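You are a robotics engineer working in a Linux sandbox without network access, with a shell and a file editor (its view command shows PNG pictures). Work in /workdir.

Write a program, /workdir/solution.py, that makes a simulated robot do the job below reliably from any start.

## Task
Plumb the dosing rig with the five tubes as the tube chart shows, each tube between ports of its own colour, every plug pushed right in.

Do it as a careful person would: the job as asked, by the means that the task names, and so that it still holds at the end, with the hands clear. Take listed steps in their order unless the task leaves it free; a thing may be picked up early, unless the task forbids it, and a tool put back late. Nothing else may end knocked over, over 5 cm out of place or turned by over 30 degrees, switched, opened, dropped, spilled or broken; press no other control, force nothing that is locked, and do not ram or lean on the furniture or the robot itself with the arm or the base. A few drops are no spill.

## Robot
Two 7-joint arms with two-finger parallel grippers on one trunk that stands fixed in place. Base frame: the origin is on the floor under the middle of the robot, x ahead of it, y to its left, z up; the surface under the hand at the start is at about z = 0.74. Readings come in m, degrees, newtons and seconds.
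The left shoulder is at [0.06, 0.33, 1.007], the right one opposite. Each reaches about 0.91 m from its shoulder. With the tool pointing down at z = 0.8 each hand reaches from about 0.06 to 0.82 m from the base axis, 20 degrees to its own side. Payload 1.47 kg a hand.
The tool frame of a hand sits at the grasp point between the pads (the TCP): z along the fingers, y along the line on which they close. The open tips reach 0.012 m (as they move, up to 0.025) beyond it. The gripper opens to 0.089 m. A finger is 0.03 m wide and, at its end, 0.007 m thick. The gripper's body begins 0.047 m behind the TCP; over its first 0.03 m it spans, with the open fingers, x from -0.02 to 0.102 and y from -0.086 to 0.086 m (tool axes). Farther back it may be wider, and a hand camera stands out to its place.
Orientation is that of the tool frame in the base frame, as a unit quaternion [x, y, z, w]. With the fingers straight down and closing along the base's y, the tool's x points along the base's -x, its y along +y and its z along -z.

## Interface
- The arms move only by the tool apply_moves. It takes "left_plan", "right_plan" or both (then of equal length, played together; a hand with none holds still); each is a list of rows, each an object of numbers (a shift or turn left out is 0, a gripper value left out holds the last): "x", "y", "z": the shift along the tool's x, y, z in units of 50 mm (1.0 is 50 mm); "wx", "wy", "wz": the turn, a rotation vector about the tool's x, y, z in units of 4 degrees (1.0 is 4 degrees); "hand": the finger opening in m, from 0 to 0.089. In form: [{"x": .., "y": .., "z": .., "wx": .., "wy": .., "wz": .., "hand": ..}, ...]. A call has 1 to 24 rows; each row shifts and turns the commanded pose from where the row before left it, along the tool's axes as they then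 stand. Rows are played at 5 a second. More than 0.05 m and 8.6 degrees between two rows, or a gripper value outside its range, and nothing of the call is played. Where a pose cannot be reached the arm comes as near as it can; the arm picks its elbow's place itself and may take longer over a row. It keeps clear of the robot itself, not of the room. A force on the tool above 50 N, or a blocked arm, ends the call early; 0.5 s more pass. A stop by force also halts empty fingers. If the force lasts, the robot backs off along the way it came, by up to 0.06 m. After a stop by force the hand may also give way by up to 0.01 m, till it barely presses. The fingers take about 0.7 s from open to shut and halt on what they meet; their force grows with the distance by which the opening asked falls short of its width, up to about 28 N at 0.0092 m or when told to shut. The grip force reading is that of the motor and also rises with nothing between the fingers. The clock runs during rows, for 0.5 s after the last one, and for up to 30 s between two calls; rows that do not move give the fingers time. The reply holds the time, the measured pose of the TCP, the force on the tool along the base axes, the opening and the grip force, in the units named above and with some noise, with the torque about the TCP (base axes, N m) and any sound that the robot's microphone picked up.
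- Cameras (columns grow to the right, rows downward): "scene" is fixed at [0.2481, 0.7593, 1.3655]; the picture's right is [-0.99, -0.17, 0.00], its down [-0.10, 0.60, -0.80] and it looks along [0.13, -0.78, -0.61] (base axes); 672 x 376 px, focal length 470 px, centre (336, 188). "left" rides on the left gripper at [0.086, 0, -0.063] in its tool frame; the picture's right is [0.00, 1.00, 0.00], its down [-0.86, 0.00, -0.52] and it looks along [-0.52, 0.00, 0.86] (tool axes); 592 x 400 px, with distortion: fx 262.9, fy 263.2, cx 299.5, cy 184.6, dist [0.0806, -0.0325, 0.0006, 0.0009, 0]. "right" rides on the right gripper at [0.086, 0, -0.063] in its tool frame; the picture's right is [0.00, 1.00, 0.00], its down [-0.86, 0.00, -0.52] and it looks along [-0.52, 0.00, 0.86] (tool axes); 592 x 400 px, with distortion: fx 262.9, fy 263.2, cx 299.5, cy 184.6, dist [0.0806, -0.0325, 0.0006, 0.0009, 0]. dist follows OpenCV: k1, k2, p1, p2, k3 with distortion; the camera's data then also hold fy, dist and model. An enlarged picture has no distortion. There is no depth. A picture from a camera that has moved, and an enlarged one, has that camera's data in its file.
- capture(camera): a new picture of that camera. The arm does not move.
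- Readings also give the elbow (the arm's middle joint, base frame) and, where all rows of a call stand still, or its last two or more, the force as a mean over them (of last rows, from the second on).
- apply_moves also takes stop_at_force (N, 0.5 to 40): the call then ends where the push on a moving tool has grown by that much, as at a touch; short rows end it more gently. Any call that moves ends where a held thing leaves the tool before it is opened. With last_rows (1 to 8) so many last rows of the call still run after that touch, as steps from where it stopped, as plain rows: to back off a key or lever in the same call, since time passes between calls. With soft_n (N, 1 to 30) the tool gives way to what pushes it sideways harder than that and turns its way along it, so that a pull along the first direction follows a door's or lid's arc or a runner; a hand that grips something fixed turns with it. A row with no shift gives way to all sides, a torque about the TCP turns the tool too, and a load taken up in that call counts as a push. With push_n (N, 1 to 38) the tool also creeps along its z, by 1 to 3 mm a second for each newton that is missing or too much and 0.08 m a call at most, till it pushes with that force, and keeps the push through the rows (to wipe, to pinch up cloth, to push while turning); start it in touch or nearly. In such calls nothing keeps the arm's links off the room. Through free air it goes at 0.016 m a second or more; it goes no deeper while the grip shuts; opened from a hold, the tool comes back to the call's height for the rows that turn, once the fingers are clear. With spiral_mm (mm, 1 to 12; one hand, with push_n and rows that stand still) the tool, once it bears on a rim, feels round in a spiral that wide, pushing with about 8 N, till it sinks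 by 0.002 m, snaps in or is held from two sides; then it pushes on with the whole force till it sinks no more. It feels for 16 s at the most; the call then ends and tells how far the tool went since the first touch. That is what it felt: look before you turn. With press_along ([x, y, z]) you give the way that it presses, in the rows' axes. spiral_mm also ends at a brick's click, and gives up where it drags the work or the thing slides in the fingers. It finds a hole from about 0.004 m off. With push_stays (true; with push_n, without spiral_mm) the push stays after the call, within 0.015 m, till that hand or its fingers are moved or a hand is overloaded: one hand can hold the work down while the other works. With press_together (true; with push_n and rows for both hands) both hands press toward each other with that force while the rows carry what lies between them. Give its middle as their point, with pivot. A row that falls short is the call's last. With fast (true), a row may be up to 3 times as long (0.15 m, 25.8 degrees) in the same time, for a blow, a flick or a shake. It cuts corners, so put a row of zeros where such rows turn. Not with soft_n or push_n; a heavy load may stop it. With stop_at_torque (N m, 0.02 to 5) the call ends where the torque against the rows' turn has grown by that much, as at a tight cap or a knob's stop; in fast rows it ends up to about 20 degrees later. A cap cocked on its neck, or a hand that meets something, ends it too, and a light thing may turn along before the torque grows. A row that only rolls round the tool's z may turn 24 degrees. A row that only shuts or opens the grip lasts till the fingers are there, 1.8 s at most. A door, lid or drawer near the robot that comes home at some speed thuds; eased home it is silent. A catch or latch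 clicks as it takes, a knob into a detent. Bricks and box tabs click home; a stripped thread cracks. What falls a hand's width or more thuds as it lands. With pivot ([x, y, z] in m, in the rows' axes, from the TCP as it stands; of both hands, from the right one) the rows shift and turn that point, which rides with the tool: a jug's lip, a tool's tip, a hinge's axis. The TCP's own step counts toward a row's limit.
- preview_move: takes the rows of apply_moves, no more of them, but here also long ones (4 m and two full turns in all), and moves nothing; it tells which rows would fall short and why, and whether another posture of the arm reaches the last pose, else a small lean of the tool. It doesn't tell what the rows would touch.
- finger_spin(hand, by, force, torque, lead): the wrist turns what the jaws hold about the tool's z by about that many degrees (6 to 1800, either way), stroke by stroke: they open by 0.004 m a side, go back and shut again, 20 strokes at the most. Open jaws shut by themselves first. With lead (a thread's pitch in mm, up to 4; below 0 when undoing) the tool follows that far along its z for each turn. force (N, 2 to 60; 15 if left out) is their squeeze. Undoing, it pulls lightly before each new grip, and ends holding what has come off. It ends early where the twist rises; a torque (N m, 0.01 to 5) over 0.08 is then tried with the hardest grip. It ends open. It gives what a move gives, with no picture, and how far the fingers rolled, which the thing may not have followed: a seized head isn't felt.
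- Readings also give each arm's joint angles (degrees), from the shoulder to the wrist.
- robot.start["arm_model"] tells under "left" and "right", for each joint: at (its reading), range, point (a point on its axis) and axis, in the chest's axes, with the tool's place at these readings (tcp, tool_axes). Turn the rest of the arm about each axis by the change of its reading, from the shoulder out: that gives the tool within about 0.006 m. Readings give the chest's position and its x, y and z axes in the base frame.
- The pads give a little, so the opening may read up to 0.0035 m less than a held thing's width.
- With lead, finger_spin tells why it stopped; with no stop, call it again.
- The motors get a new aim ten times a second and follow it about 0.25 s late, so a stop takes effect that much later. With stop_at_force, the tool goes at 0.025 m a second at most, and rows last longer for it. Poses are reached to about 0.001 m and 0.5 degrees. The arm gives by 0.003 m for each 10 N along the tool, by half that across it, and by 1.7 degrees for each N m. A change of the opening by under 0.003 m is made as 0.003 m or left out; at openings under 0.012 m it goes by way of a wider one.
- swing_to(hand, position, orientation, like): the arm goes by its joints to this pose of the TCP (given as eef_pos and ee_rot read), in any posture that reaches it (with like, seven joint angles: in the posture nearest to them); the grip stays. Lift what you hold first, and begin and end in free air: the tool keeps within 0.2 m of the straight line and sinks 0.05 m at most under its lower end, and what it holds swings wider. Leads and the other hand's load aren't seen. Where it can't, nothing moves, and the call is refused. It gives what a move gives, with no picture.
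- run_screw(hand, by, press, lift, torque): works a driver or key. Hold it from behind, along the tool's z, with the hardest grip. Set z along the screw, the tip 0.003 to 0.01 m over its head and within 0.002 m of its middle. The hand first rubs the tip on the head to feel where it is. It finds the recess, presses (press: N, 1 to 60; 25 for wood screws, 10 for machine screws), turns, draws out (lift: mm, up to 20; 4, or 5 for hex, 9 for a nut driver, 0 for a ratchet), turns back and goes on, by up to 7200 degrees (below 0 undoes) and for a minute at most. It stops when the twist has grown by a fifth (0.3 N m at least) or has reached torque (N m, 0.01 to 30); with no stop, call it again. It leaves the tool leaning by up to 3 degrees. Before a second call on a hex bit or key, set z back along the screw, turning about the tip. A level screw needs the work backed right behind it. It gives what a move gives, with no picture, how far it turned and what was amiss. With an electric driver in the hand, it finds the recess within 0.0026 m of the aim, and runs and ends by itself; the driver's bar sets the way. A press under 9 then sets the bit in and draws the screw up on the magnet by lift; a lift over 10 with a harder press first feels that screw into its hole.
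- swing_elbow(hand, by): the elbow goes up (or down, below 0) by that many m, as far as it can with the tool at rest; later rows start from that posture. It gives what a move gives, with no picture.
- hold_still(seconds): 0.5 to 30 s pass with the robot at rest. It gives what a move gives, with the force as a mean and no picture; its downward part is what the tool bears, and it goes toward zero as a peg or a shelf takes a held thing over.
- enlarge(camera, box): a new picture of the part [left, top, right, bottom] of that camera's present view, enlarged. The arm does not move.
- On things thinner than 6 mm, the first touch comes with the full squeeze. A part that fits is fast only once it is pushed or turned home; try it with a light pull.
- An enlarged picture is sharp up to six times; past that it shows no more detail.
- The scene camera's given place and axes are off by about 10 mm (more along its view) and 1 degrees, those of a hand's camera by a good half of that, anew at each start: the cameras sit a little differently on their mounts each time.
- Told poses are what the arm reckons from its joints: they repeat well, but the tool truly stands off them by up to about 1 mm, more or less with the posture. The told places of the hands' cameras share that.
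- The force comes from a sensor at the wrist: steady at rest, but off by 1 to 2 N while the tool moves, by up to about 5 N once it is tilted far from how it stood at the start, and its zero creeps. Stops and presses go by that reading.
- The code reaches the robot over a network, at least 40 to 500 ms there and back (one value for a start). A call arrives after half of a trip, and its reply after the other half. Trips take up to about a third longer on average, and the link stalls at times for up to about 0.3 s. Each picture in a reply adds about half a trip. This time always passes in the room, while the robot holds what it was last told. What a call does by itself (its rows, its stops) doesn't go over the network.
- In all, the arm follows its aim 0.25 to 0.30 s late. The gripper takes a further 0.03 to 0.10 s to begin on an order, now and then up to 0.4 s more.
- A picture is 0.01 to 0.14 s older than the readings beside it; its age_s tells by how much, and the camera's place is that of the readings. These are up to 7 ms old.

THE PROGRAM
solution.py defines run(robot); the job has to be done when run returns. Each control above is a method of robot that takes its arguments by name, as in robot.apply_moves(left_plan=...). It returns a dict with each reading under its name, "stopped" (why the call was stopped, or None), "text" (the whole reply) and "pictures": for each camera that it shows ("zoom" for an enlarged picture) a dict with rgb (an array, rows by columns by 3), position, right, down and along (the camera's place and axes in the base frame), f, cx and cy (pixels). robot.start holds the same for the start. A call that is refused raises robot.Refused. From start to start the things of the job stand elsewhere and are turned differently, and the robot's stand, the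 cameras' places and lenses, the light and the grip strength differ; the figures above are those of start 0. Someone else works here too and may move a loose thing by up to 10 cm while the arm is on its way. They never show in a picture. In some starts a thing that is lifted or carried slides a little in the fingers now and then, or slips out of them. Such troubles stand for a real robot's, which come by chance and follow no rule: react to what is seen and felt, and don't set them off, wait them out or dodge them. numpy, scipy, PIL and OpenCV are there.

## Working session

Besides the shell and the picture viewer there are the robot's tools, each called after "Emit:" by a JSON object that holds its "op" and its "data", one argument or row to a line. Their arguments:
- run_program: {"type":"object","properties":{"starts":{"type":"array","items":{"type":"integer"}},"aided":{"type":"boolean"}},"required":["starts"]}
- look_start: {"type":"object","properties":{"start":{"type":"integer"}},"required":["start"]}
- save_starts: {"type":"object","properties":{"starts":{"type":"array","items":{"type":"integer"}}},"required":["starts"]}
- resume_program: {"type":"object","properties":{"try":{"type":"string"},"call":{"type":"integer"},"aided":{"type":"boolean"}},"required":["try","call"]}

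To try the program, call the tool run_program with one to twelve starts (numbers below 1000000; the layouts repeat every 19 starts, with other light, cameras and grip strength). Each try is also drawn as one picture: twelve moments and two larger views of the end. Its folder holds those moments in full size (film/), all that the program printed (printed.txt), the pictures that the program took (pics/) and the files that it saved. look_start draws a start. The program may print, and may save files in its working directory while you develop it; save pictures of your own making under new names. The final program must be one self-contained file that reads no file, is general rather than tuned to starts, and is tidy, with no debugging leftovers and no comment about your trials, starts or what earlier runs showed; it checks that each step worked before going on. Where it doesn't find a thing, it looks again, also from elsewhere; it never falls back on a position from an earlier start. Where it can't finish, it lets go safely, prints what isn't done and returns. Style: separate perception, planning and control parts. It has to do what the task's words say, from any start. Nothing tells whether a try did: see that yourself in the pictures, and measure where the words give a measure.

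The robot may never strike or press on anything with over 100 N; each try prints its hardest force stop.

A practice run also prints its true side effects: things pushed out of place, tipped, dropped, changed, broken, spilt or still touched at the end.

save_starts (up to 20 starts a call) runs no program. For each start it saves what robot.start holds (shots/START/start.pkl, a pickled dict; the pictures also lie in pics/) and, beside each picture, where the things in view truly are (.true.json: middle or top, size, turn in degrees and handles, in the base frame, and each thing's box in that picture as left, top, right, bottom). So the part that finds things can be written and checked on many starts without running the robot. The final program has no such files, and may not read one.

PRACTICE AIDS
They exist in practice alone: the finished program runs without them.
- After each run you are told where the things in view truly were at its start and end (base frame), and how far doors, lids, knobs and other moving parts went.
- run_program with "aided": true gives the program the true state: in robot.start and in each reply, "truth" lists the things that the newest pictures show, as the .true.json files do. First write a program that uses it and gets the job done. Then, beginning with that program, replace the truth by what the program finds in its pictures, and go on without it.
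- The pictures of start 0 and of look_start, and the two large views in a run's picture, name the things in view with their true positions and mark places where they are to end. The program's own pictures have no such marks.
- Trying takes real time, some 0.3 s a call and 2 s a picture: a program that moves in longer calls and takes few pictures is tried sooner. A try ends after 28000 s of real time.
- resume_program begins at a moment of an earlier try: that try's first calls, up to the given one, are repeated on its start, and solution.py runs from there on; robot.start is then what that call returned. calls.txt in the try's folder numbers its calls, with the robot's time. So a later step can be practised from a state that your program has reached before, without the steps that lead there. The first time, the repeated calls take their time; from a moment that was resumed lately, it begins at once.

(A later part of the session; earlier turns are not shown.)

```bash
cd /workdir && cat src/p2b.py
```

```text
# ---------------------------------------------------------------------------- grips

NOSE_GAP = 0.003                # how far the body's front face stands out past the fingers
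HOVER = 0.028                   # a carry ends with the spigot's tip this far above the port
APPROACH = 0.055                # length of the straight approach to a grip
LIFT = 0.025
RELEASE = 0.026                 # opening with which the fingers leave a seated plug
ROLLS = np.radians([0, -9, 9, -18, 18, -32, 32, -50, 50, -75, 75])      # of the hand round a plug, from above
OTHER_SLANTS = np.radians([70, 89])
OPENINGS = ((0.034, 0.0), (0.025, 0.5), (0.021, 1.5))                   # for the approach, each with a cost


def frame(axis, side):
    """Axes with the first along `axis` and the second toward `side`."""
    side = unit(side - np.dot(side, axis) * axis)
    return np.array([axis, side, np.cross(axis, side)]).T


def intended_hold(colour, slant, depth):
    """A plug in the tool frame, `slant` off the fingers, whose tips reach `depth` past its axis."""
    axis = np.array([-np.sin(slant), 0.0, np.cos(slant)])
    side = np.array([-np.cos(slant), 0.0, -np.sin(slant)])
    along = np.array([-FINGER_HALF, 0.0, FINGER_TIP]) @ axis - (BODY_HALF - NOSE_GAP)
    aside = np.array([FINGER_HALF, 0.0, FINGER_TIP]) @ side + depth
    return Plug(colour, along * axis + aside * side, axis)


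def tool_pose(hold, centre, plug_frame):
    """The tool pose at which a held plug has some place and frame (axis, side of the hand)."""
    axes = plug_frame @ frame(hold.axis, -UP).T
    return centre - axes @ hold.centre, axes


def slant_for(port):
    """Over a low port the hand must lean more, for the wrist to clear the bench."""
    return np.radians(80 if PORT_PLACE[port, 2] < 0.05 else 84)


@dataclass
class Grip:
    """A way to take a plug."""
    hold: Plug
    plug_frame: np.ndarray
    position: np.ndarray
    axes: np.ndarray
    slant: float
    opening: float
    shortfall: float                # how much sooner than wished the bench stops the fingers
    cost: float = 0.0

    @property
    def depth(self):
        """How far the middle of the fingertips reaches past the plug's axis."""
        return float((self.hold.centre - FINGER_TIP * UP) @ frame(self.hold.axis, -UP)[:, 1])


def make_grip(plug, side, slant, opening):
    """The grip from one side of a plug, as deep as the bench allows."""
    plug_frame, depth = frame(plug.axis, side), 0.007 + 0.03 * np.cos(slant)
    position, axes = tool_pose(intended_hold(plug.colour, slant, depth), plug.centre, plug_frame)
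    tips = position + np.vstack([finger_outline(opening), finger_outline(2 * BODY_RADIUS)]) @ axes.T
    shortfall = max(0.0, TABLE_Z + 0.001 - tips[:, 2].min()) / max(plug_frame[2, 1], 0.05)
    hold = intended_hold(plug.colour, slant, depth - shortfall)
    return Grip(hold, plug_frame, *tool_pose(hold, plug.centre, plug_frame), slant, opening, shortfall)


def plan_grips(room, plug, slant, least_depth=0.003):
    """The ways to grip a plug without meeting anything else, best first."""
    upper = frame(plug.axis, UP if np.hypot(*plug.axis[:2]) > 0.2 else room.rig.direction((-1.0, 0.0, 0.0)))[:, 1]
    bodies = room.bodies(but=[plug])
    tubes = room.tubes
    if plug.tube is not None:
        tubes = tubes[cdist(tubes, plug.tube[:10]).min(1) > 1e-6]
    tubes = tubes[np.linalg.norm(tubes - plug.centre, axis=1) < 0.2]
    grips = []
    for roll, lean in itertools.product(ROLLS, (slant, *OTHER_SLANTS)):
        options = []
        for opening, tightness in OPENINGS:
            grip = make_grip(plug, turn(plug.axis * roll) @ upper, lean, opening)
            if grip.depth < (0.001 if roll == 0 and lean == slant else least_depth):
                continue
            skin = grip.position + hand_outline(opening) @ grip.axes.T
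            room_for_body = room.solid_distance(grip.position + body_outline(opening) @ grip.axes.T).min()
            room_for_hand = min(room.rig.distance(skin).min(), room_for_body)
            if room_for_hand < 0.002:
                continue
            shut = grip.position + finger_outline(2 * BODY_RADIUS) @ grip.axes.T
            swept = np.vstack([skin, shut] + [skin - back * grip.axes[:, 2] for back in (0.02, 0.04)])
            grip.cost = (0.3 * abs(roll) + 80 * grip.shortfall + 200 * max(0.0, 0.004 - grip.depth) + tightness
                         + 1.0 * (lean != slant) + 300 * max(0.0, 0.008 - room_for_hand)
                         + min(8.0, 800 * max(0.0, 0.004 + BODY_RADIUS - segment_distance(swept, bodies).min())))
            if len(tubes):
                weights = np.where(np.linalg.norm(tubes - plug.centre, axis=1) < 0.04, 900, 250)
                grip.cost += (weights * np.clip(0.005 + TUBE_RADIUS - cdist(swept, tubes).min(0), 0, None)).max()
            options.append(grip)
        grips += sorted(options, key=lambda grip: grip.cost)[:1]
    return sorted(grips, key=lambda grip: grip.cost)


# ---------------------------------------------------------------------------- carries

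HANG = 0.32                     # height of a level plug at which the tube's other plug hangs free
SPAN = 0.19                     # distance from a port at which the other plug comes to rest

# Shapes of a carry: from how far in front and above it comes to the port, the stretch of the way on
# which the plug is tipped upright, and a cost.
CARRY_STYLES = ((0.08, 0.03, (0.5, 1.0), 0.0), (0.06, 0.03, (0.25, 0.95), 0.15), (0.02, 0.05, (0.2, 1.0), 0.4),
                (0.0, 0.06, (0.5, 1.0), 0.6))
# How far a hanging tube is turned from the line of the ports toward its touchdown place, and a
# cost: the less it is turned, the easier for the arm, but the closer its other end comes to the rig.
SKEWS = ((1.0, 0.0), (0.6, 1.0), (0.2, 3.0))
LEVEL_SEEDS = np.radians([(j1, 25, j3, 125, side * j5, j6, side * j7)
                          for j1, j3 in ((60, 0), (-10, 0), (30, 50), (30, -50)) for side in (1, -1)
                          for j5, j6, j7 in ((-110, 65, 150), (-110, 65, -150), (40, -50, 30), (40, -50, -30))])


def curve(guides, count):
    """Points along the cubic Bezier curve of four guide points."""
    s = np.linspace(0, 1, count)[:, None]
    return np.c_[(1 - s) ** 3, 3 * s * (1 - s) ** 2, 3 * s ** 2 * (1 - s), s ** 3] @ np.array(guides)


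def toward_mate(port):
    return np.sign(PORT_PLACE[MATE[port], 1] - PORT_PLACE[port, 1])


def plan_landing(room, plug, port):
    """Where a tube's free end should touch down and come to rest when `plug` goes to a port."""
    rig = room.rig
    others = [other for other in room.plugs if other not in (plug, plug.partner)]
    tubes = np.vstack([MAST] + [other.tube for other in others if other.tube is not None])
    options = []
    for x in (-0.095, -0.11, -0.125, -0.14):
        sideways = np.sqrt(SPAN ** 2 - (x - PORT_PLACE[port, 0]) ** 2)
        rest, down = (rig.place((x + ahead, np.clip(PORT_PLACE[port, 1] + toward_mate(port) * y, -0.39, 0.30), 0.0))
                      for ahead, y in ((0.0, sideways), (-0.015, sideways + 0.05)))
        track = np.linspace(rest, down, 5)
        cost = (60 * max(0.0, 0.035 - segment_distance(track, room.bodies(but=[plug, plug.partner])).min())
                + 50 * max(0.0, 0.02 - np.linalg.norm(tubes - rest, axis=1).min()) + 8 * abs(x + 0.11))
        options.append((cost, down, rest))
    return min(options, key=lambda option: option[0])


def heading(direction):
    """The angle of a direction from straight ahead, from 0 to a full turn."""
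    return np.arctan2(direction[1], direction[0]) % (2 * np.pi)


def peel_paths(rig, plug, plug_frame, port, down):
    """(places, frames, cost) of ways to lift a plug so that its tube peels off the bench without
    dragging, and to bring it to where its other end hangs over a touchdown place."""
    start = plug.centre + LIFT * UP
    back = ((plug.partner.centre if plug.partner else plug.at(-0.3)) - plug.centre) * [1, 1, 0]
    top = rig.local(plug.centre + 0.7 * back)
    top = rig.place((np.clip(top[0], -0.17, -0.11), top[1], HANG))
    rise = curve([start, start + 0.15 * UP, top - 0.4 * back - 0.03 * UP, top], 5)[:-1]
    share = np.clip(np.linspace(-0.3, 1, 10), 0, 1)[:, None]
    levelling = turn_of(frame(unit(plug.axis * [1, 1, 0]), UP) @ plug_frame.T)
    paths = []
    for skew, cost in SKEWS:
        axis = unit(rig.direction((PORT_PLACE[port] - rig.local(down)) * [skew, 1, 0]))
        places = np.vstack([rise, np.linspace(top, down + 0.02 * axis + HANG * UP, 6)])
        yaw = heading(axis) - heading(plug.axis)
        for way in [yaw] + [yaw - 2 * np.pi * np.sign(yaw)] * int(abs(yaw) > np.pi):
            paths.append((places, turn(share * way * UP) @ turn(share * levelling) @ plug_frame, cost + 0.3 * abs(way)))
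    return paths


def carry_path(rig, start, plug_frame, port, style, count=11):
    """Places and frames of a plug from some place to upright over a port, leaving its roll aside."""
    bulge, height, tips, _ = style
    end = rig.port(port) + (SPIGOT_END + HOVER) * UP
    leave = rig.local(start)
    if leave[2] > HANG - 0.05:
        leave += (0.0, 0.5 * (PORT_PLACE[port, 1] - leave[1]), -0.06)
    else:
        leave = (min(leave[0], -0.10), leave[1], leave[2] + 0.06)
    places = curve([start, rig.place(leave), end + rig.direction((-bulge, 0.0, height)), end], count)
    tip = np.interp(np.linspace(0, 1, count), tips, (0, 1))[:, None]
    axis = plug_frame[:, 0]
    return places, turn(tip * unit(np.cross(axis, -UP)) * angle_between(axis, -UP)) @ plug_frame


@dataclass
class Transfer:
    """How one plug gets from the bench into its port."""
    hand: str
    plug: Plug
    port: int                       # None if the plug is only moved to a freer place
    grip: Grip
    front: np.ndarray               # level direction from the port toward the hand
    above: np.ndarray               # posture from which the grip is approached
    carry: np.ndarray               # postures from the lift to above the port
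    arch: np.ndarray                # where the tube is expected to run afterwards
    cost: float


def seat_postures(room, hand, hold, port):
    """(front, posture, cost) of the distinct ways in which an arm can seat a plug in a port."""
    arm, rig = room.arms[hand], room.rig
    azimuths = np.radians([0, -12, 12, -24, 24, -36, 36, -50, 50])
    fronts = np.array([rig.direction((-np.cos(a), np.sin(a), 0.0)) for a in azimuths])
    positions, axes = tool_pose(hold, rig.port(port) + BODY_HALF * UP, np.array([frame(-UP, f) for f in fronts]))
    which = np.repeat(np.arange(len(fronts)), len(LEVEL_SEEDS))
    q, miss = arm.solve(positions[which], axes[which], np.tile(LEVEL_SEEDS, (len(fronts), 1)), 36, 0.3)
    skin = positions[:, None] + hand_outline(RELEASE) @ axes.transpose(0, 2, 1)
    beside = segment_distance(skin, room.standing(but=port)).min((1, 2)) - BODY_RADIUS
    gap = room.arm_clearance(hand, q, PARKED)
    cost = (0.5 * arm.strain(q)[0] + 50 * np.clip(0.025 - gap, 0, None)
            + (np.abs(azimuths) + 200 * np.clip(0.009 - beside, 0, None))[which])
    fits = (room.solid_distance(skin[:, 80:]).min(1) > 0.002) & (beside > 0.003)
    good = (miss < REACHED) & (gap > 0.004) & fits[which]
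    found = []
    for k in np.flatnonzero(good)[np.argsort(cost[good])]:
        if all(which[k] != which[j] or np.abs(q[k] - q[j]).max() > 0.6 for j in found):
            found.append(k)
    return [(fronts[which[k]], q[k], cost[k]) for k in found[:24]]


def follow_backward(room, hand, hold, places, frames, q, rolling):
    """Postures along paths (path, step) of a held plug that end near `q`, and the paths' costs.

    The hand's roll round the plug agrees with the frames up to the first of the steps `rolling`,
    changes evenly over these steps, and is the arm's own choice after them. It is kept still once
    the plug is nearly upright, for there the tube would swing round with it.
    """
    arm, in_hand = room.arms[hand], frame(hold.axis, -UP)
    postures, cost = np.zeros(places.shape[:2] + (7,)), np.zeros(len(q))
    alive = np.arange(len(q))
    for step in reversed(range(places.shape[1])):
        if not len(alive):
            break
        wished, now = frames[alive, step], arm.frames(q)[1] @ in_hand
        axis = wished[:, :, 0]
        offset = wished.transpose(0, 2, 1) @ turn(np.cross(now[:, :, 0], axis)) @ now
        kept = 1.0 if step >= rolling[-1] else max(step - rolling[0], 0) / max(step + 1 - rolling[0], 1)
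        roll = kept * np.arctan2(offset[:, 2, 1], offset[:, 1, 1])
        position, axes = tool_pose(hold, places[alive, step], turn(roll[:, None] * axis) @ wished)
        found, miss = arm.solve(position, axes, q, 7, 0.15, axis * (axis[:, 2:] > -0.9) * (step >= rolling[-1]))
        gap = room.arm_clearance(hand, found, PARKED)
        rearing = np.clip(arm.frames(found)[1][:, 2, 2] - 0.1, 0, None)
        leeway = REACHED + 0.008 * min(max(step - 2, 0), places.shape[1] - 1 - step, 4)
        good = (miss < leeway) & (gap > 0.004) & (np.abs(found - q).max(1) < 0.8)
        postures[alive, step] = found
        cost[alive] += ((0.4 if step == 1 else 0.05) * (arm.strain(found)[0] + 100 * np.clip(0.025 - gap, 0, None))
                        + 15 * miss + 0.5 * rearing + 0.15 * np.sum((found - q) ** 2, 1))
        cost[alive[~good]] = np.inf
        alive, q = alive[good], found[good]
    return postures, cost


def plan_transfer(room, hand, plug, port, grip):
    """The best way for a hand to bring a gripped plug to a port, or None.

    Postures at the port are followed backward to the grip, so the arm needs no flip on the way.
    """
    rig = room.rig
    seats = seat_postures(room, hand, grip.hold, port)
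    if not seats:
        return None
    tail = rig.port(port) + (BODY_HALF - COLLAR_END) * UP
    first_end = plug.partner is None or plug.partner.port is None
    if first_end:
        _, down, rest = plan_landing(room, plug, port)
        leads, rolling = peel_paths(rig, plug, grip.plug_frame, port, down), range(4, 12)
        arch = curve([tail, tail + 0.1 * UP, 0.7 * rest + 0.3 * tail + 0.06 * UP, rest], 40)
    else:
        leads, rolling = [((plug.centre + LIFT * UP)[None], grip.plug_frame[None], 0.0)], range(2, 11)
        arch = curve([tail, tail + 0.14 * UP, plug.partner.at(-0.16), plug.partner.at(COLLAR_END)], 40)
    paths = []
    for (lead_places, lead_frames, lead_cost), style in itertools.product(leads, CARRY_STYLES):
        places, frames = carry_path(rig, lead_places[-1], lead_frames[-1], port, style)
        paths.append(([plug.centre - APPROACH * grip.axes[:, 2], plug.centre, *lead_places[:-1], *places],
                      [grip.plug_frame, grip.plug_frame, *lead_frames[:-1], *frames], lead_cost + style[3]))
    places, frames, path_cost = (np.repeat(part, len(seats), axis=0) for part in zip(*paths))
    fronts, q, seat_cost = (np.array(part * len(paths)) for part in zip(*seats))
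    postures, cost = follow_backward(room, hand, grip.hold, places, frames, q, rolling)
    cost += path_cost + seat_cost + grip.cost

    bodies = room.bodies(but=[plug, plug.partner] if first_end else [plug])
    raised = np.vstack([MAST] + [other.tube[other.tube[:, 2] > TABLE_Z + 0.03] for other in room.plugs
                                 if other.tube is not None and other not in (plug, plug.partner)])
    best = None
    for k in np.argsort(cost)[:16]:
        if best is not None and cost[k] > best.cost or not np.isfinite(cost[k]):
            break
        tcp, tool = room.arms[hand].frames(postures[k, 2:])[:2]
        skin = tcp[:, None] + hand_outline(0.015)[::2] @ tool.transpose(0, 2, 1)
        if room.solid_distance(skin).min() > 0.006:
            total = (cost[k] + min(4.0, 300 * max(0.0, 0.008 + BODY_RADIUS - segment_distance(skin, bodies).min()))
                     + 80 * max(0.0, 0.015 - cdist(skin[-8:].reshape(-1, 3), raised).min())
                     + 80 * max(0.0, 0.025 - cdist(skin[-1] - 0.04 * UP, arch[14:]).min()))
            if best is None or total < best.cost:
                best = Transfer(hand, plug, port, grip, fronts[k], postures[k, 0], postures[k, 2:], arch, float(total))
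                best.info = divmod(int(k) // len(seats), len(CARRY_STYLES))
    return best


def plan_seat(room, hand, hold, place, front, q):
    """The tool pose that has a held plug home in the port at `place`, or None.

    The plug may lean a little if the arm, now at `q`, could not bring it quite upright.
    """
    aside = np.cross(UP, front)
    for lean in np.radians([0, 2.5, -2.5, 5, -5]):
        plug_frame = turn(lean * aside) @ frame(-UP, front)
        tip = place - (SPIGOT_END - BODY_HALF) * UP
        position, axes = tool_pose(hold, tip - SPIGOT_END * plug_frame[:, 0], plug_frame)
        posture, miss = room.arms[hand].solve(position[None], axes[None], q[None], 15)
        body = position + body_outline(2 * BODY_RADIUS) @ axes.T
        if (miss[0] < REACHED and room.arm_clearance(hand, posture, PARKED)[0] > -0.002
                and room.solid_distance(body).min() > 0):
            return position, axes
    return None


def plan_press(room, port):
    """(hand, posture to approach from, grip) for taking hold of a plug that stands in a port, or None."""
    plug = next(plug for plug in room.plugs if plug.port == port)
    options = []
    for hand in HANDS:
        for front, q, cost in seat_postures(room, hand, intended_hold(plug.colour, slant_for(port), 0.009), port):
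            grip = make_grip(plug, front, slant_for(port), RELEASE)
            start = grip.position - APPROACH * grip.axes[:, 2] + LIFT * UP
            posture, miss = room.arms[hand].solve(start[None], grip.axes[None], q[None], 15, 0.15)
            if miss[0] < REACHED and room.arm_clearance(hand, posture, PARKED)[0] > 0.004:
                options.append((cost + 0.5 * room.arms[hand].strain(posture)[0][0], hand, posture[0], grip))
    return min(options, key=lambda option: option[0])[1:] if options else None


def thin_out(room, hand, postures):
    """As few of a path's postures as keep the tool close to it when going by the joints."""
    arm = room.arms[hand]
    tcp, tool = arm.frames(postures)[:2]
    kept = [0]
    while kept[-1] < len(postures) - 1:
        first = kept[-1]
        for last in range(min(first + 5, len(postures) - 1), first, -1):
            q = np.linspace(postures[first], postures[last], 25)
            between = arm.frames(q)
            off = (np.linalg.norm(between[0][:, None] - tcp[first:last], axis=-1)
                   + 0.06 * np.linalg.norm(between[1][:, None] - tool[first:last], axis=(-2, -1)))
            if ((off.min(0) < np.where(tcp[first:last, 2] > TABLE_Z + 0.22, 0.035, 0.018)).all()
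                    and room.arm_clearance(hand, q, PARKED).min() > -0.005):
                break
        kept.append(last)
    return postures[kept[1:]]


# ---------------------------------------------------------------------------- what to do next

def tangle_cost(plug):
    """How much a tube is weighed down by others; those near the gripped end are lifted the most."""
    if plug.covered is None:
        return 4.0
    places = np.flatnonzero(plug.covered)
    return 0.0 if not len(places) else 2.0 + 2.5 * (1 - places[0] / len(plug.covered))


def open_moves(room):
    """(cost, plug, port) of the moves that would bring the job on. Half-done tubes come first."""
    filled = {plug.port for plug in room.plugs}
    moves = []
    for plug in room.plugs:
        if plug.port is not None:
            continue
        if plug.partner and plug.partner.port is not None:
            if MATE[plug.partner.port] not in filled:
                moves.append((-20.0, plug, MATE[plug.partner.port]))
            continue
        waiting = any(other.colour == plug.colour and other.port is not None and other.partner is None
                      and MATE[other.port] not in filled for other in room.plugs)
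        for port in range(len(PORTS)):
            if PORT_COLOUR[port] == plug.colour and not {port, MATE[port]} & filled and (plug.partner or not waiting):
                crowding, down, _ = plan_landing(room, plug, port)
                turning = angle_between(plug.axis * [1, 1, 0], (room.rig.port(port) - down) * [1, 1, 0])
                moves.append((tangle_cost(plug) + 0.8 * turning + crowding, plug, port))
    return moves


def wariness(mishaps, hand, plug, port, grip):
    """A cost for being like transfers that went wrong before."""
    return sum(1.0 + 1.5 * (angle_between(old.grip.axes[:, 2], grip.axes[:, 2]) < 0.2)
               + 0.7 * (old.port == port) + 1.0 * (old.hand == hand) for old in mishaps
               if old.plug.colour == plug.colour and np.linalg.norm(old.plug.centre - plug.centre) < 0.012)


def choose_transfer(room, mishaps):
    """The most promising next transfer to a port, or None."""
    grips, leads = {}, []
    for cost, plug, port in open_moves(room):
        key = plug, slant_for(port)
        if key not in grips:
            grips[key] = plan_grips(room, *key)
        leads += [(cost + wariness(mishaps, hand, plug, port, grip), hand, plug, port, grip)
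                  for grip, hand in itertools.product(grips[key][:14], HANDS)]
    best_cost, best = np.inf, None
    for tried, (cost, hand, plug, port, grip) in enumerate(sorted(leads, key=lambda lead: lead[0] + lead[4].cost)):
        if best is not None and (cost + grip.cost + 0.8 > best_cost or tried >= 32):
            break
        transfer = plan_transfer(room, hand, plug, port, grip)
        if transfer is not None and cost + transfer.cost < best_cost:
            best_cost, best = cost + transfer.cost, transfer
    return best


def freer_place(room, plug):
    """A level shift that brings a plug toward the open middle of the bench."""
    shifts = np.array([room.rig.direction((x, y, 0.0)) for x in (-0.08, -0.05, 0.0, 0.05, 0.08)
                       for y in (-0.05, 0.0, 0.05) if x or y])
    places = plug.centre + shifts
    x, y, _ = room.rig.local(places).T
    cost = (10 * np.abs(x + 0.13) + 10 * np.clip(np.abs(y + 0.04) - 0.28, 0, None) + np.linalg.norm(shifts, axis=1)
            + 40 * np.clip(0.04 - segment_distance(places, room.bodies(but=[plug])).min(1), 0, None))
    if plug.partner is not None and plug.partner.port is not None:
        cost += 40 * np.clip(np.abs(np.linalg.norm((places - plug.partner.centre)[:, :2], axis=1) - SPAN) - 0.02, 0, None)
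    return shifts[np.argmin(cost)]


def choose_shift(room, mishaps):
    """A transfer that moves an awkwardly lying plug to a freer place, or None. A slight grip will do."""
    options = []
    for plug in dict.fromkeys(plug for _, plug, _ in open_moves(room)):
        shift = freer_place(room, plug)
        for grip, hand in itertools.product(plan_grips(room, plug, np.radians(84), -0.001)[:8], HANDS):
            arm, postures, fits = room.arms[hand], [SEEDS], True
            for offset in (-APPROACH * grip.axes[:, 2], 0.0, LIFT * UP, LIFT * UP + shift):
                q, miss = arm.solve(grip.position + offset, grip.axes, postures[-1], 36 if postures[-1] is SEEDS else 8, 0.2)
                fits = fits & (miss < REACHED) & (room.arm_clearance(hand, q, PARKED) > 0.004)
                postures.append(q)
            cost = np.where(fits, arm.strain(postures[2])[0], np.inf) + wariness(mishaps, hand, plug, None, grip)
            k = np.argmin(cost)
            if fits[k]:
                way = np.array(postures)[:, k]
                options.append(Transfer(hand, plug, None, grip, None, way[1], way[3:], None, cost[k] + grip.cost))
    return min(options, key=lambda transfer: transfer.cost, default=None)
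```

```bash
cd /workdir && cat src/p3.py src/p3b.py
```

```text
# ======================================================================================
# Control
# ======================================================================================

class Setback(Exception):
    """A step did not work out; the job goes on from a fresh look."""


class Refusal(Setback):
    """The robot would not carry out a call."""


class Rethink(Setback):
    """A plan does not fit what a closer look showed; nothing has been moved yet."""


@contextmanager
def tolerating(consequence):
    """Report a setback in a step that the job can do without, and go on."""
    try:
        yield
    except Setback as setback:
        print(f"{consequence}: {setback}")


def plan_row(shift, spin):
    """The row of apply_moves for a shift and a rotation vector in the tool's axes."""
    return dict(zip(("x", "y", "z", "wx", "wy", "wz"), map(float, np.r_[shift / 0.05, np.degrees(spin) / 4])))


class Hands:
    """The robot's two arms and their cameras, with the latest readings."""

    def __init__(self, robot):
        self.robot = robot
        self.reading = robot.start
        self.arms = {hand: Arm(robot.start, hand) for hand in HANDS}
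        self.room = Room(self.arms)
        self.gains = dict.fromkeys(HANDS, 1.0)
        self.gains = {hand: colour_gains(self.view(hand, robot.start["pictures"][hand])) for hand in HANDS}

    def call(self, name, **arguments):
        try:
            self.reading = getattr(self.robot, name)(**arguments)
        except self.robot.Refused as refusal:
            raise Refusal(f"{name} refused: {refusal}") from None
        if any(words in (self.reading["stopped"] or "") for words in ("was blocked", "passed its limit")):
            raise Setback(self.reading["stopped"])
        return self.reading

    def pose(self, hand):
        return (np.array(self.reading[hand + "_eef_pos"], float),
                Rotation.from_quat(self.reading[hand + "_ee_rot"]).as_matrix())

    def joints(self, hand):
        return np.radians(self.reading[hand + "_joint angles"])

    def opening(self, hand):
        return float(self.reading[hand + "_opening"])

    def force(self, hand):
        return np.array(self.reading[hand + "_wrist_force"], float)

    def load(self, hand):
        """Force and torque on the tool, as two rows."""
        return np.array([self.force(hand), self.reading[hand + "_ft_torque"]], float)

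    def heard(self, sound):
        return any(line.startswith("heard") and sound in line for line in self.reading["text"].splitlines())

    def view(self, hand, picture):
        mount = self.room.rig.mounts[hand] if self.room.rig else np.zeros(6)
        return View(picture, hand, self.opening(hand), self.gains[hand], mount)

    def look(self, hand):
        return self.view(hand, self.robot.capture(camera=hand)["pictures"][hand])

    def zoom(self, hand, point, reach):
        """An enlarged picture of what lies within some reach of a point."""
        position, axes = self.pose(hand)
        right, down, along = (axes @ CAMERA_AXES).T
        whole = self.view(hand, dict(self.robot.start["pictures"][hand], position=position + axes @ CAMERA_PLACE,
                                     right=right, down=down, along=along))
        size = np.array([whole.width, whole.height])
        half = size * min(0.49, reach / whole.pixel_size(point) / whole.height)
        middle = np.clip(whole.project(point), half, size - half)
        box = [int(v) for v in (*(middle - half), *(middle + half))]
        return self.view(hand, self.robot.enlarge(camera=hand, box=box)["pictures"]["zoom"])

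    def grip(self, hand, opening):
        if abs(self.opening(hand) - opening) > 0.002:
            self.call("apply_moves", **{hand + "_plan": [{"hand": float(opening)}]})

    def slide(self, hand, position, axes=None, step=0.02, opening=None, **options):
        """Move the tool in a straight line. Returns why it stopped early, or None."""
        start, start_axes = self.pose(hand)
        spin = np.zeros(3) if axes is None else turn_of(start_axes.T @ axes)
        shift = position - start
        count = int(max(1, np.ceil(np.linalg.norm(shift) / step), np.ceil(np.linalg.norm(spin) / 0.09)))
        rows = []
        for k in range(count):
            rows.append(plan_row((start_axes @ turn(spin * k / count)).T @ shift / count, spin / count))
        if opening is not None:
            rows[0]["hand"] = float(opening)
        for first in range(0, count, 24):
            stopped = self.call("apply_moves", **{hand + "_plan": rows[first:first + 24]}, **options)["stopped"]
            if stopped:
                return stopped
        return None

    def nudge(self, hand, shift, spin, pivot):
        """Shift the commanded pose and turn it about a point, then rest so that the load reads true."""
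        position, axes = self.pose(hand)
        self.call("apply_moves", **{hand + "_plan": [plan_row(shift @ axes, spin @ axes), {}, {}]},
                  pivot=((pivot - position) @ axes).tolist())

    def swing(self, hand, q, splits=2):
        """Go by the joints to a posture, in shorter hops if the robot will not do it in one."""
        tcp, tool = (part[0] for part in self.arms[hand].frames(q[None])[:2])
        try:
            self.call("swing_to", hand=hand, position=tcp.tolist(), like=np.degrees(q).tolist(),
                      orientation=Rotation.from_matrix(tool).as_quat().tolist())
        except Refusal:
            if splits:
                self.swing(hand, (self.joints(hand) + q) / 2, splits - 1)
                self.swing(hand, q, splits - 1)
                return
            self.slide(hand, tcp, tool)
        if np.linalg.norm(self.pose(hand)[0] - tcp) > 0.015:
            raise Setback(f"the {hand} arm fell short: {self.reading['stopped']}")

    def travel(self, hand, q):
        """Bring an empty hand to a posture along a free route; the other arm makes way if need be."""
        if np.abs(q - self.joints(hand)).max() < 0.06:
            return
        other = other_hand(hand)
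        route = plan_route(self.room, hand, self.joints(hand), q, self.joints(other), self.opening(hand))
        if route is None and not self.parked(other) and not is_parked(q):
            self.park(other)
            route = plan_route(self.room, hand, self.joints(hand), q, self.joints(other), self.opening(hand))
        if route is None:
            raise Setback(f"no free route for the {hand} arm")
        for posture in route:
            self.swing(hand, posture)

    def parked(self, hand):
        return is_parked(self.joints(hand))

    def park(self, hand):
        """Fold an arm away to its own side, out of the other's way."""
        if not self.parked(hand):
            self.travel(hand, np.r_[PARKED[:6], np.clip(self.joints(hand)[6], -2.5, 2.5)])

    def point_camera(self, hand, eye, target, picture_down):
        """Bring a hand's camera to a place; it may be rolled if that suits the arm."""
        poses = [(*camera_pose(eye, target, turn(UP * roll) @ picture_down), 0.7 * abs(roll))
                 for roll in (0.0, -0.35, 0.35, -0.8, 0.8)]
        q = plan_posture(self.room, hand, poses, self.joints(hand), PARKED, self.opening(hand))
        if q is None:
            raise Setback(f"the {hand} camera cannot get to {np.round(eye, 2)}")
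        if self.room.arm_clearance(hand, q[None], self.joints(other_hand(hand)))[0] < 0.015:
            self.park(other_hand(hand))
        self.travel(hand, q)


# ---------------------------------------------------------------------------- handling a plug

SQUEEZE = 0.004                 # an opening to ask for that gives the hardest grip on a plug
HARDEST_PUSH = 34.0             # N
FREE_HEIGHT = 0.23              # above the bench, over the tops of the tubes
HOME_DEPTH = SPIGOT_END - BODY_HALF
PROUD = 0.0025                  # a plug that stands higher than this in its port is not home


def holds_plug(hands, hand):
    return 0.0105 < hands.opening(hand) < 0.0175


def check_approach(hands, hand, grip):
    position, axes = hands.pose(hand)
    aside = np.linalg.norm(np.cross(position - grip.position, grip.axes[:, 2]))
    if aside > 0.003 or np.linalg.norm(turn_of(axes.T @ grip.axes)) > 0.06:
        raise Rethink(f"the {hand} hand cannot line up with the {grip.hold.colour} plug")


def take(hands, hand, plug, grip):
    """From the start of the approach, find a plug closely and grip it. Returns the grip made."""
    views = []
    for distance in (APPROACH, 0.024):
        hands.slide(hand, grip.position - distance * grip.axes[:, 2], grip.axes, opening=grip.opening)
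        views.append(hands.zoom(hand, plug.centre, 0.038))
        spread = pose_spread(0.0025 * np.eye(3), 0.1 * np.array(across(plug.axis)))
        found = search_plug(views, plug, spread * (1.0 if len(views) == 1 else 0.6))
        if found.match < 0.35:
            raise Setback(f"the {plug.colour} plug is not where it was seen")
        plug.centre, plug.axis = found.centre, found.axis
        grip = make_grip(plug, grip.plug_frame[:, 1], grip.slant, grip.opening)
    ahead = grip.axes[:, 2]
    hands.slide(hand, grip.position - 0.016 * ahead, grip.axes)
    check_approach(hands, hand, grip)
    touched = hands.slide(hand, grip.position + (0.004 if grip.shortfall > 0.001 else 0.0) * ahead, grip.axes,
                          step=0.003, stop_at_force=3)
    check_approach(hands, hand, grip)
    position = hands.pose(hand)[0]
    if (grip.position - position) @ ahead > 0.003:
        raise Setback(f"the fingers did not get down beside the {plug.colour} plug")
    if touched:
        hands.slide(hand, position - 0.001 * ahead)
    hands.grip(hand, SQUEEZE)
    if not holds_plug(hands, hand):
        hands.grip(hand, grip.opening)
        raise Setback(f"the fingers did not close squarely on the {plug.colour} plug")
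    return grip


def measure_hold(hands, hand, hold):
    """A close picture of the plug in a hand, and the plug's pose in the tool frame."""
    position, axes = hands.pose(hand)
    guess = Plug(hold.colour, position + axes @ hold.centre, axes @ hold.axis)
    view = hands.zoom(hand, guess.at(0.012), 0.036)
    plug = measure_held(view, guess, axes)
    if plug.match < 0.5:
        raise Setback(f"the {hold.colour} plug does not show between the fingers")
    return view, Plug(hold.colour, (plug.centre - position) @ axes, plug.axis @ axes, plug.match)


def carry(hands, hand, way):
    """Take a held plug along some postures, from the first of them."""
    for q in thin_out(hands.room, hand, way):
        try:
            hands.swing(hand, q)
        finally:
            if not holds_plug(hands, hand):
                raise Setback("the plug slipped out of the fingers")
        if np.linalg.norm(hands.force(hand)) > 8.0:
            raise Setback("the tube is caught")


def aim(hands, hand, hold, port, front):
    """Bring a held plug just above a port by sight. Returns the hold and the tool pose for home."""
    place = hands.room.rig.port(port)
    for height in (0.013, 0.006):
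        view, hold = measure_hold(hands, hand, hold)
        ring = measure_ring(view, port, place, 0.004)
        place = place if ring is None else ring
        home = plan_seat(hands.room, hand, hold, place, front, hands.joints(hand))
        if home is None:
            raise Setback(f"the {hold.colour} plug has turned too far in the fingers")
        hands.slide(hand, home[0] + (HOME_DEPTH + height) * UP, home[1], step=0.01)
    return hold, home


def free_load(hands, hand):
    """What the wrist reads while the hand touches nothing."""
    hands.call("hold_still", seconds=0.5)
    return hands.load(hand)


def push_home(hands, hand, port, tare):
    """Push a plug that has entered its port until it snaps in or the force is spent.

    Side forces and bending would wedge the spigot in its bore, so the hand yields to both.
    Returns by how much the arm has given under the push.
    """
    bore = hands.room.rig.port(port) - 0.003 * UP
    level = np.array([1.0, 1.0, 0.0])
    commanded = hands.pose(hand)[0][2]
    with tolerating("a push was cut short"):
        for _ in range(16):
            force, torque = hands.load(hand) - tare
            if hands.heard("snap") or force[2] > HARDEST_PUSH:
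                break
            bending = torque + np.cross(hands.pose(hand)[0] - bore, force)
            step = 0.004 if force[2] < 4 else 0.002
            hands.nudge(hand, 0.0003 * force * level - step * UP, np.clip(0.07 * bending * level, -0.02, 0.02), bore)
            commanded -= step
        return hands.pose(hand)[0][2] - commanded
    return 0.0


def insert(hands, hand, hold, port, front):
    """Put a held plug's spigot into a port, feeling for the hole if it meets the rim.

    Returns what the wrist read before the touch.
    """
    for spiral in (5, 7, 9):
        hold, (home, axes) = aim(hands, hand, hold, port, front)
        tare = free_load(hands, hand)
        hands.slide(hand, home + (HOME_DEPTH - 0.005) * UP, axes, step=0.002, stop_at_force=2.5)
        down = hands.pose(hand)[1].T @ -UP
        hands.call("apply_moves", **{hand + "_plan": [{}] * 3}, push_n=10, spiral_mm=spiral, press_along=down.tolist())
        position = hands.pose(hand)[0]
        if not holds_plug(hands, hand):
            raise Setback("the plug slipped out of the fingers")
        if position[2] - home[2] < HOME_DEPTH - 0.004:
            return tare
        hands.slide(hand, position + (HOVER - 0.004) * UP, step=0.01)
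    raise Setback(f"the plug did not find its way into {PORT_NAME[port]}")


def check_port(hands, hand, port):
    """Note from a close picture whether a plug stands in a port, and how far out."""
    rig, gaps = hands.room.rig, hands.room.gaps
    gap = measure_gap(hands.zoom(hand, rig.port(port) + 0.018 * UP, 0.036), rig, port)
    gaps.pop(port, None)
    if gap is not None:
        gaps[port] = gap
    print("   gap", port, gap)


def seat(hands, hand, port, tare):
    """Push a plug home, let go of it and check from close by how it stands."""
    give = push_home(hands, hand, port, tare)
    hands.grip(hand, RELEASE)
    hands.slide(hand, hands.pose(hand)[0] + (give + 0.002) * UP)
    position, axes = hands.pose(hand)
    hands.slide(hand, position - 0.03 * axes[:, 2] + 0.002 * UP, step=0.01)
    check_port(hands, hand, port)


def press_again(hands, port):
    """Take a fresh hold of a plug that stands out of its port and push it home."""
    press = plan_press(hands.room, port)
    if press is None:
        raise Setback(f"neither hand gets at the plug in {PORT_NAME[port]}")
    hand, start, grip = press
    hands.park(other_hand(hand))
    hands.grip(hand, grip.opening)
    hands.travel(hand, start)
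    hands.slide(hand, grip.position - 0.03 * grip.axes[:, 2], grip.axes)
    check_port(hands, hand, port)
    if hands.room.gaps.get(port, 0.0) <= PROUD:
        return
    if hands.slide(hand, grip.position, grip.axes, step=0.004, stop_at_force=5):
        raise Setback(f"the fingers met something beside {PORT_NAME[port]}")
    tare = free_load(hands, hand)
    hands.grip(hand, SQUEEZE)
    if not holds_plug(hands, hand):
        raise Setback(f"the fingers did not close squarely on the plug in {PORT_NAME[port]}")
    seat(hands, hand, port, tare)


def withdraw(hands, hand):
    """Take a hand back along its fingers and up above the tubes; if it meets one, round it by the front."""
    position, axes = hands.pose(hand)
    if position[2] > TABLE_Z + FREE_HEIGHT - 0.02:
        return
    hands.slide(hand, position - 0.025 * axes[:, 2] + 0.004 * UP, stop_at_force=8)
    for _ in range(4):
        if not hands.slide(hand, np.r_[hands.pose(hand)[0][:2], TABLE_Z + FREE_HEIGHT], stop_at_force=5):
            return
        hands.slide(hand, hands.pose(hand)[0] - (0.03, 0.0, 0.003), stop_at_force=8)


def clear_hands(hands):
    """Open the hands and bring them into free air."""
    for hand in HANDS:
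        with tolerating("a hand was left where it is"):
            if hands.opening(hand) < 0.02:
                hands.grip(hand, RELEASE)
            if not hands.parked(hand):
                withdraw(hands, hand)


def lay_down(hands, hand):
    hands.slide(hand, hands.pose(hand)[0] - LIFT * UP, step=0.004, stop_at_force=3)


def put_back(hands, hand, way):
    """Carry a plug back along as much of a way as it has come, and lay it down."""
    hands.slide(hand, hands.pose(hand)[0] + 0.02 * UP, stop_at_force=5)
    here = np.argmin(np.linalg.norm(way - hands.joints(hand), axis=1))
    carry(hands, hand, np.vstack([hands.joints(hand), way[here::-1]]))
    lay_down(hands, hand)


def run_transfer(hands, transfer):
    hand, room = transfer.hand, hands.room
    hands.park(other_hand(hand))
    hands.grip(hand, transfer.grip.opening)
    hands.travel(hand, transfer.above)
    grip = take(hands, hand, transfer.plug, transfer.grip)
    try:
        hands.slide(hand, hands.pose(hand)[0] + LIFT * UP, step=0.01)
        carry(hands, hand, transfer.carry)
        if transfer.port is None:
            lay_down(hands, hand)
            return
        tare = insert(hands, hand, grip.hold, transfer.port, transfer.front)
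    except Setback:
        if holds_plug(hands, hand):
            with tolerating("the plug was not put back"):
                put_back(hands, hand, transfer.carry)
        raise
    room.show([plug for plug in room.plugs if plug not in (transfer.plug, transfer.plug.partner)])
    room.tubes = np.vstack([room.tubes, transfer.arch])
    seat(hands, hand, transfer.port, tare)
```

```bash
cd /workdir && cat src/p4.py dev/notes.py src/dbg.py
```

```text
# ======================================================================================
# The job
# ======================================================================================

# Camera stations as (eye, target, the picture's down) in the rig's frame, for the left hand;
# the right hand's are mirrored about the middle of the row.
CALIBRATION_STATIONS = (
    ((-0.08, 0.10, 0.27), (0.02, 0.06, 0.05), (1.0, 0.0, 0.0)),
    ((-0.03, -0.02, 0.26), (-0.02, 0.12, 0.05), (0.0, 1.0, 0.0)),
    ((0.02, 0.08, 0.26), (-0.05, 0.08, 0.05), (-1.0, 0.0, 0.0)),
    ((-0.03, 0.20, 0.26), (-0.02, 0.08, 0.05), (0.0, -1.0, 0.0)),
)
SURVEY_STATIONS = (
    ((-0.02, 0.13, 0.38), (-0.13, 0.13, 0.0), (-1.0, 0.0, 0.0)),
    ((-0.19, 0.16, 0.37), (-0.12, 0.15, 0.0), (1.0, 0.0, 0.0)),
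)
SEARCH_STATIONS = (
    ((-0.20, 0.05, 0.25), (-0.10, 0.08, 0.0), (1.0, 0.0, 0.0)),
    ((-0.13, 0.30, 0.33), (-0.10, 0.28, 0.0), (1.0, 0.0, 0.0)),
    ((-0.02, 0.22, 0.35), (-0.05, 0.18, 0.0), (-1.0, 0.0, 0.0)),
)
MOST_STEPS = 24
PORT_GROUPS = (("left", (0, 1, 2)), ("left", (3, 4, 5)), ("right", (6, 7, 8, 9)))


def tour(hands, hand, stations):
    """(posture, picture) from those of some stations that a hand can get to."""
    rig, stops = hands.room.rig, []
    mirror, middle = np.array([1.0, SIDE[hand], 1.0]), np.array([0.0, -0.04, 0.0])
    for eye, target, picture_down in stations:
        with tolerating("a view was left out"):
            hands.point_camera(hand, rig.place(middle + mirror * eye), rig.place(middle + mirror * target),
                               rig.direction(mirror * picture_down))
            stops.append((hands.joints(hand), hands.look(hand)))
    return stops


def find_rig(hands):
    """Find the rig, then view it with each hand turned several ways to calibrate the cameras.

    Returns the postures and pictures of the first survey.
    """
    views = [hands.view(hand, hands.robot.start["pictures"][hand]) for hand in HANDS]
    rig = calibrate(views)
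    for x, hand in itertools.product((0.52, 0.62, 0.42), HANDS):
        if rig is None:
            with tolerating("a view was left out"):
                hands.point_camera(hand, np.array([x - 0.12, 0.1 * SIDE[hand], 1.10]), np.array([x, 0.0, 0.79]),
                                   np.array([1.0, 0.0, 0.0]))
                views.append(hands.look(hand))
                rig = calibrate(views)
    if rig is None:
        raise Setback("the rig is not in sight")
    hands.room.rig, stops = rig, []
    for hand in HANDS:
        with tolerating("an arm was left where it is"):
            hands.park(other_hand(hand))
        views += [view for _, view in tour(hands, hand, CALIBRATION_STATIONS)]
        stops += tour(hands, hand, SURVEY_STATIONS)
    hands.room.rig = calibrate(views + [view for _, view in stops]) or rig
    return stops


def survey_again(hands, stops):
    """New pictures from the postures of the first survey, whose corrections they take over."""
    views = []
    for hand in sorted(HANDS, key=hands.parked):
        own = [(q, view) for q, view in stops if view.hand == hand]
        for q, first in sorted(own, key=lambda stop: np.abs(stop[0] - hands.joints(hand)).max()):
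            with tolerating("a view was left out"):
                hands.park(other_hand(hand))
                hands.travel(hand, q)
                hands.grip(hand, WIDE_OPEN)
                views.append(hands.look(hand))
                views[-1].set_mount(first.mount)
    return views


def inspect(hands, ports):
    """Look closely at some ports from the front."""
    rig = hands.room.rig
    for hand, group in PORT_GROUPS:
        if set(group) & set(ports):
            middle = PORT_PLACE[list(group)].mean(0)
            with tolerating("a view was left out"):
                hands.point_camera(hand, rig.place(middle + (-0.22, 0.0, 0.16)),
                                   rig.place(middle + (-0.02, 0.0, 0.0)), rig.direction((1.0, 0.0, 0.0)))
                for port in sorted(set(group) & set(ports)):
                    check_port(hands, hand, port)


def take_stock(hands, views):
    """Bring the room up to date from survey pictures, and look further where they leave doubt."""
    room, ports = hands.room, range(len(PORTS))
    room.show(survey_plugs(views, room.rig, room.gaps))
    noted = set(room.gaps)
    doubtful = [port for port in ports if shows_filled(views, room.rig, port) != (port in noted)]
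    inspect(hands, ports if len(noted) == len(PORTS) else doubtful)
    if noted != set(room.gaps):
        room.show(survey_plugs(views, room.rig, room.gaps))
    if len(room.plugs) < len(PORTS) or any(plug.partner is None for plug in room.plugs):
        for hand in sorted(HANDS, key=hands.parked):
            views = views + [view for _, view in tour(hands, hand, SEARCH_STATIONS)]
        room.show(survey_plugs(views, room.rig, room.gaps))
    note_survey(hands, views)


def left_to_do(room):
    """What keeps the rig from being plumbed, in words."""
    return [f"{PORT_NAME[port]} has no plug" if port not in room.gaps else f"the plug in {PORT_NAME[port]} stands out"
            for port in range(len(PORTS)) if room.gaps.get(port, np.inf) > PROUD]


def plumb(hands):
    """Survey and take the next step, until all plugs are home or no step is left."""
    room, mishaps, pressed = hands.room, [], []
    stops = find_rig(hands)
    take_stock(hands, [view for _, view in stops])
    for _ in range(MOST_STEPS):
        proud = [port for port, gap in room.gaps.items() if gap > PROUD and pressed.count(port) < 3]
        transfer = None if proud else choose_transfer(room, mishaps) or choose_shift(room, mishaps)
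        if not proud and transfer is None:
            return
        try:
            if proud:
                pressed.append(proud[0])
                print("press", proud)
                press_again(hands, proud[0])
            else:
                note_transfer(hands, transfer)
                run_transfer(hands, transfer)
        except Setback as setback:
            print("setback:", setback)
            mishaps += [transfer] if transfer else []
            if isinstance(setback, Rethink):
                clear_hands(hands)
                continue
        clear_hands(hands)
        take_stock(hands, survey_again(hands, stops))


def run(robot):
    hands = Hands(robot)
    with tolerating("the job was given up"):
        plumb(hands)
    clear_hands(hands)
    for hand in HANDS:
        with tolerating("an arm was left where it is"):
            hands.park(hand)
    undone = left_to_do(hands.room)
    print("not done: " + "; ".join(undone) if undone else "all ten plugs are home")

MOST_STEPS=16
def _last_truth():
    seen={}
    for e in LOG[-4:]:
        for t in e['truth'] or []:
            if t['name'].endswith('tube plug'): seen[t['name'],tuple(np.round(t['centre'],2))]=t
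    return list(seen.values())
def note_survey(hands,views):
    rig=hands.room.rig; P=hands.room.plugs; T=_last_truth()
    SURVEYS.append(dict(rig=(rig.pose,rig.mounts),gains=hands.gains,gaps=dict(hands.room.gaps),ids=[v.log_id for v in views],mounts=[v.mount for v in views]))
    print('SURVEY',len(SURVEYS)-1,[v.log_id for v in views],'n',len(P),'in',sorted(p.port for p in P if p.port is not None),file=SPY.trace)
    for p in P:
        ts=[t for t in T if t['name'].startswith(p.colour)]
        d=min([np.array(t['centre'])-p.at(0.003) for t in ts],key=np.linalg.norm)*1e3 if ts else np.zeros(3)
        print('     ',p.colour[:4],rig.local(p.centre).round(3),p.axis.round(2),'m%.2f'%p.match,'err',d.round(0),'port',p.port,'->',P.index(p.partner) if p.partner else None,'%.2f'%getattr(p,'score',0),file=SPY.trace)
def note_transfer(hands,T):
    rig=hands.room.rig
    s='%s %s %s dip %d -> %s cost %.1f grip %.1f sl %d d%.1f o%d az %d'%(T.hand[0],T.plug.colour[0],rig.local(T.plug.centre).round(2),np.degrees(np.arcsin(-T.plug.axis[2])),T.port,T.cost,T.grip.cost,np.degrees(T.grip.slant).round(),T.grip.depth*1e3,T.grip.opening*1e3,np.degrees(np.arcsin(T.front[1])).round() if T.port is not None else 0)
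    print('TRANSFER',s,getattr(T,'info',''),file=SPY.trace,flush=True)

# ---- development wrapper
import pickle, time, traceback, builtins
np.set_printoptions(precision=4, suppress=True, linewidth=220)
LOG = []; SURVEYS = []; SPY = None
def print(*a, file=None, **k):
    if file is None and SPY is not None: builtins.print('>>', *a, file=SPY.trace, flush=True)
    if file is not None or VERBOSE or not str(a[0]).startswith(' '): builtins.print(*a, file=file, **k)
VERBOSE = False
class _Spy:
    def __init__(s, robot):
        s.r = robot; s.start = robot.start; s.Refused = robot.Refused; s.n = 0; s.last = robot.start; s.t0 = time.time()
        s.trace = open('trace.txt', 'w')
    def __getattr__(s, name):
        def f(**kw):
            t = time.time()
            try: r = getattr(s.r, name)(**kw)
            except s.Refused as e:
                print('REFUSED', name, e, file=s.trace); raise
            s.n += 1
            if name in ('capture', 'enlarge'):
                p = dict(list(r['pictures'].values())[0]); p['rgb'] = cv2.imencode('.png', np.ascontiguousarray(p['rgb']))[1]
                LOG.append(dict(n=s.n, cam=kw['camera'], pic=p, box=kw.get('box'), truth=r.get('truth'), read={k: v for k, v in s.last.items() if k not in ('pictures', 'truth', 'arm_model')}))
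                print(s.n, name, kw, 'view', len(LOG) - 1, file=s.trace, flush=True)
            elif 't' in r:
                s.last = r; h = s.h = kw.get('hand') or ('left' if 'left_plan' in kw else 'right' if 'right_plan' in kw else s.h)
                ex = [l.replace('the force on the tool changed by as much as was asked; the commanded pose now', 'touch').replace('tool went since the first touch', '')[:110] for l in r['text'].split('\n') if not l.startswith(('left_', 'right_', 'chest', 't:')) and 'joints allow' not in l and 'so far' not in l]
                print(s.n, name[:5], h[0], 't', r['t'], 'w%.0f+%.1f' % (t - s.t0, time.time() - t), r[h + '_eef_pos'], 'q', np.round(r[h + '_joint angles']).astype(int).tolist(), 'F', r[h + '_wrist_force'], *(['M', r[h + '_ft_torque']] if 'pivot' in kw or name == 'hold_still' else []), 'o', r[h + '_opening'], {k: v for k, v in kw.items() if k in ('stop_at_force', 'push_n', 'spiral_mm')} or '', ex or '', file=s.trace, flush=True)
            return r
        return f
_view = Hands.view
def _v(self, hand, picture):
    v = _view(self, hand, picture); v.log_id = len(LOG) - 1
    if LOG and 'gains' not in LOG[-1] and LOG[-1]['cam'] == hand: LOG[-1].update(gains=v.gains, mount=v.mount)
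    return v
Hands.view = _v
_search = search_plug
def search_plug(views, plug, spread, **k):
    r = _search(views, plug, spread, **k)
    if k.get('count') != 64:
        LOG[-1]['fit'] = (plug.colour, plug.centre, plug.axis, r.centre, r.axis, r.match)
        ts = [np.array(t['centre']) - r.at(0.003) for t in LOG[-1]['truth'] or [] if t['name'] == plug.colour + ' tube plug']
        print('     fit m%.2f' % r.match, 'moved', ((r.centre - plug.centre) * 1e3).round(1), '%.1f deg' % np.degrees(angle_between(r.axis, plug.axis)), 'axis', r.axis.round(3), 'truth', (min(ts, key=np.linalg.norm) * 1e3).round(1) if ts else '', file=SPY.trace)
    return r
_ring = measure_ring
def measure_ring(view, port, place, reach=0.006):
    r = _ring(view, port, place, reach)
    if reach == 0.004: print('     ring', None if r is None else ((r - place) * 1e3).round(1), file=SPY.trace)
    return r
_run = run
def run(robot):
    global SPY
    SPY = _Spy(robot)
    pickle.dump({k: v for k, v in robot.start.items() if k != 'pictures'}, open('start.pkl', 'wb'))
    try: _run(SPY)
    finally:
        pickle.dump(LOG, open('log.pkl', 'wb')); pickle.dump(SURVEYS, open('surveys.pkl', 'wb'))
        print('calls', SPY.n, 'wall %.0f' % (time.time() - SPY.t0), 'cpu %.0f' % time.process_time())
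```

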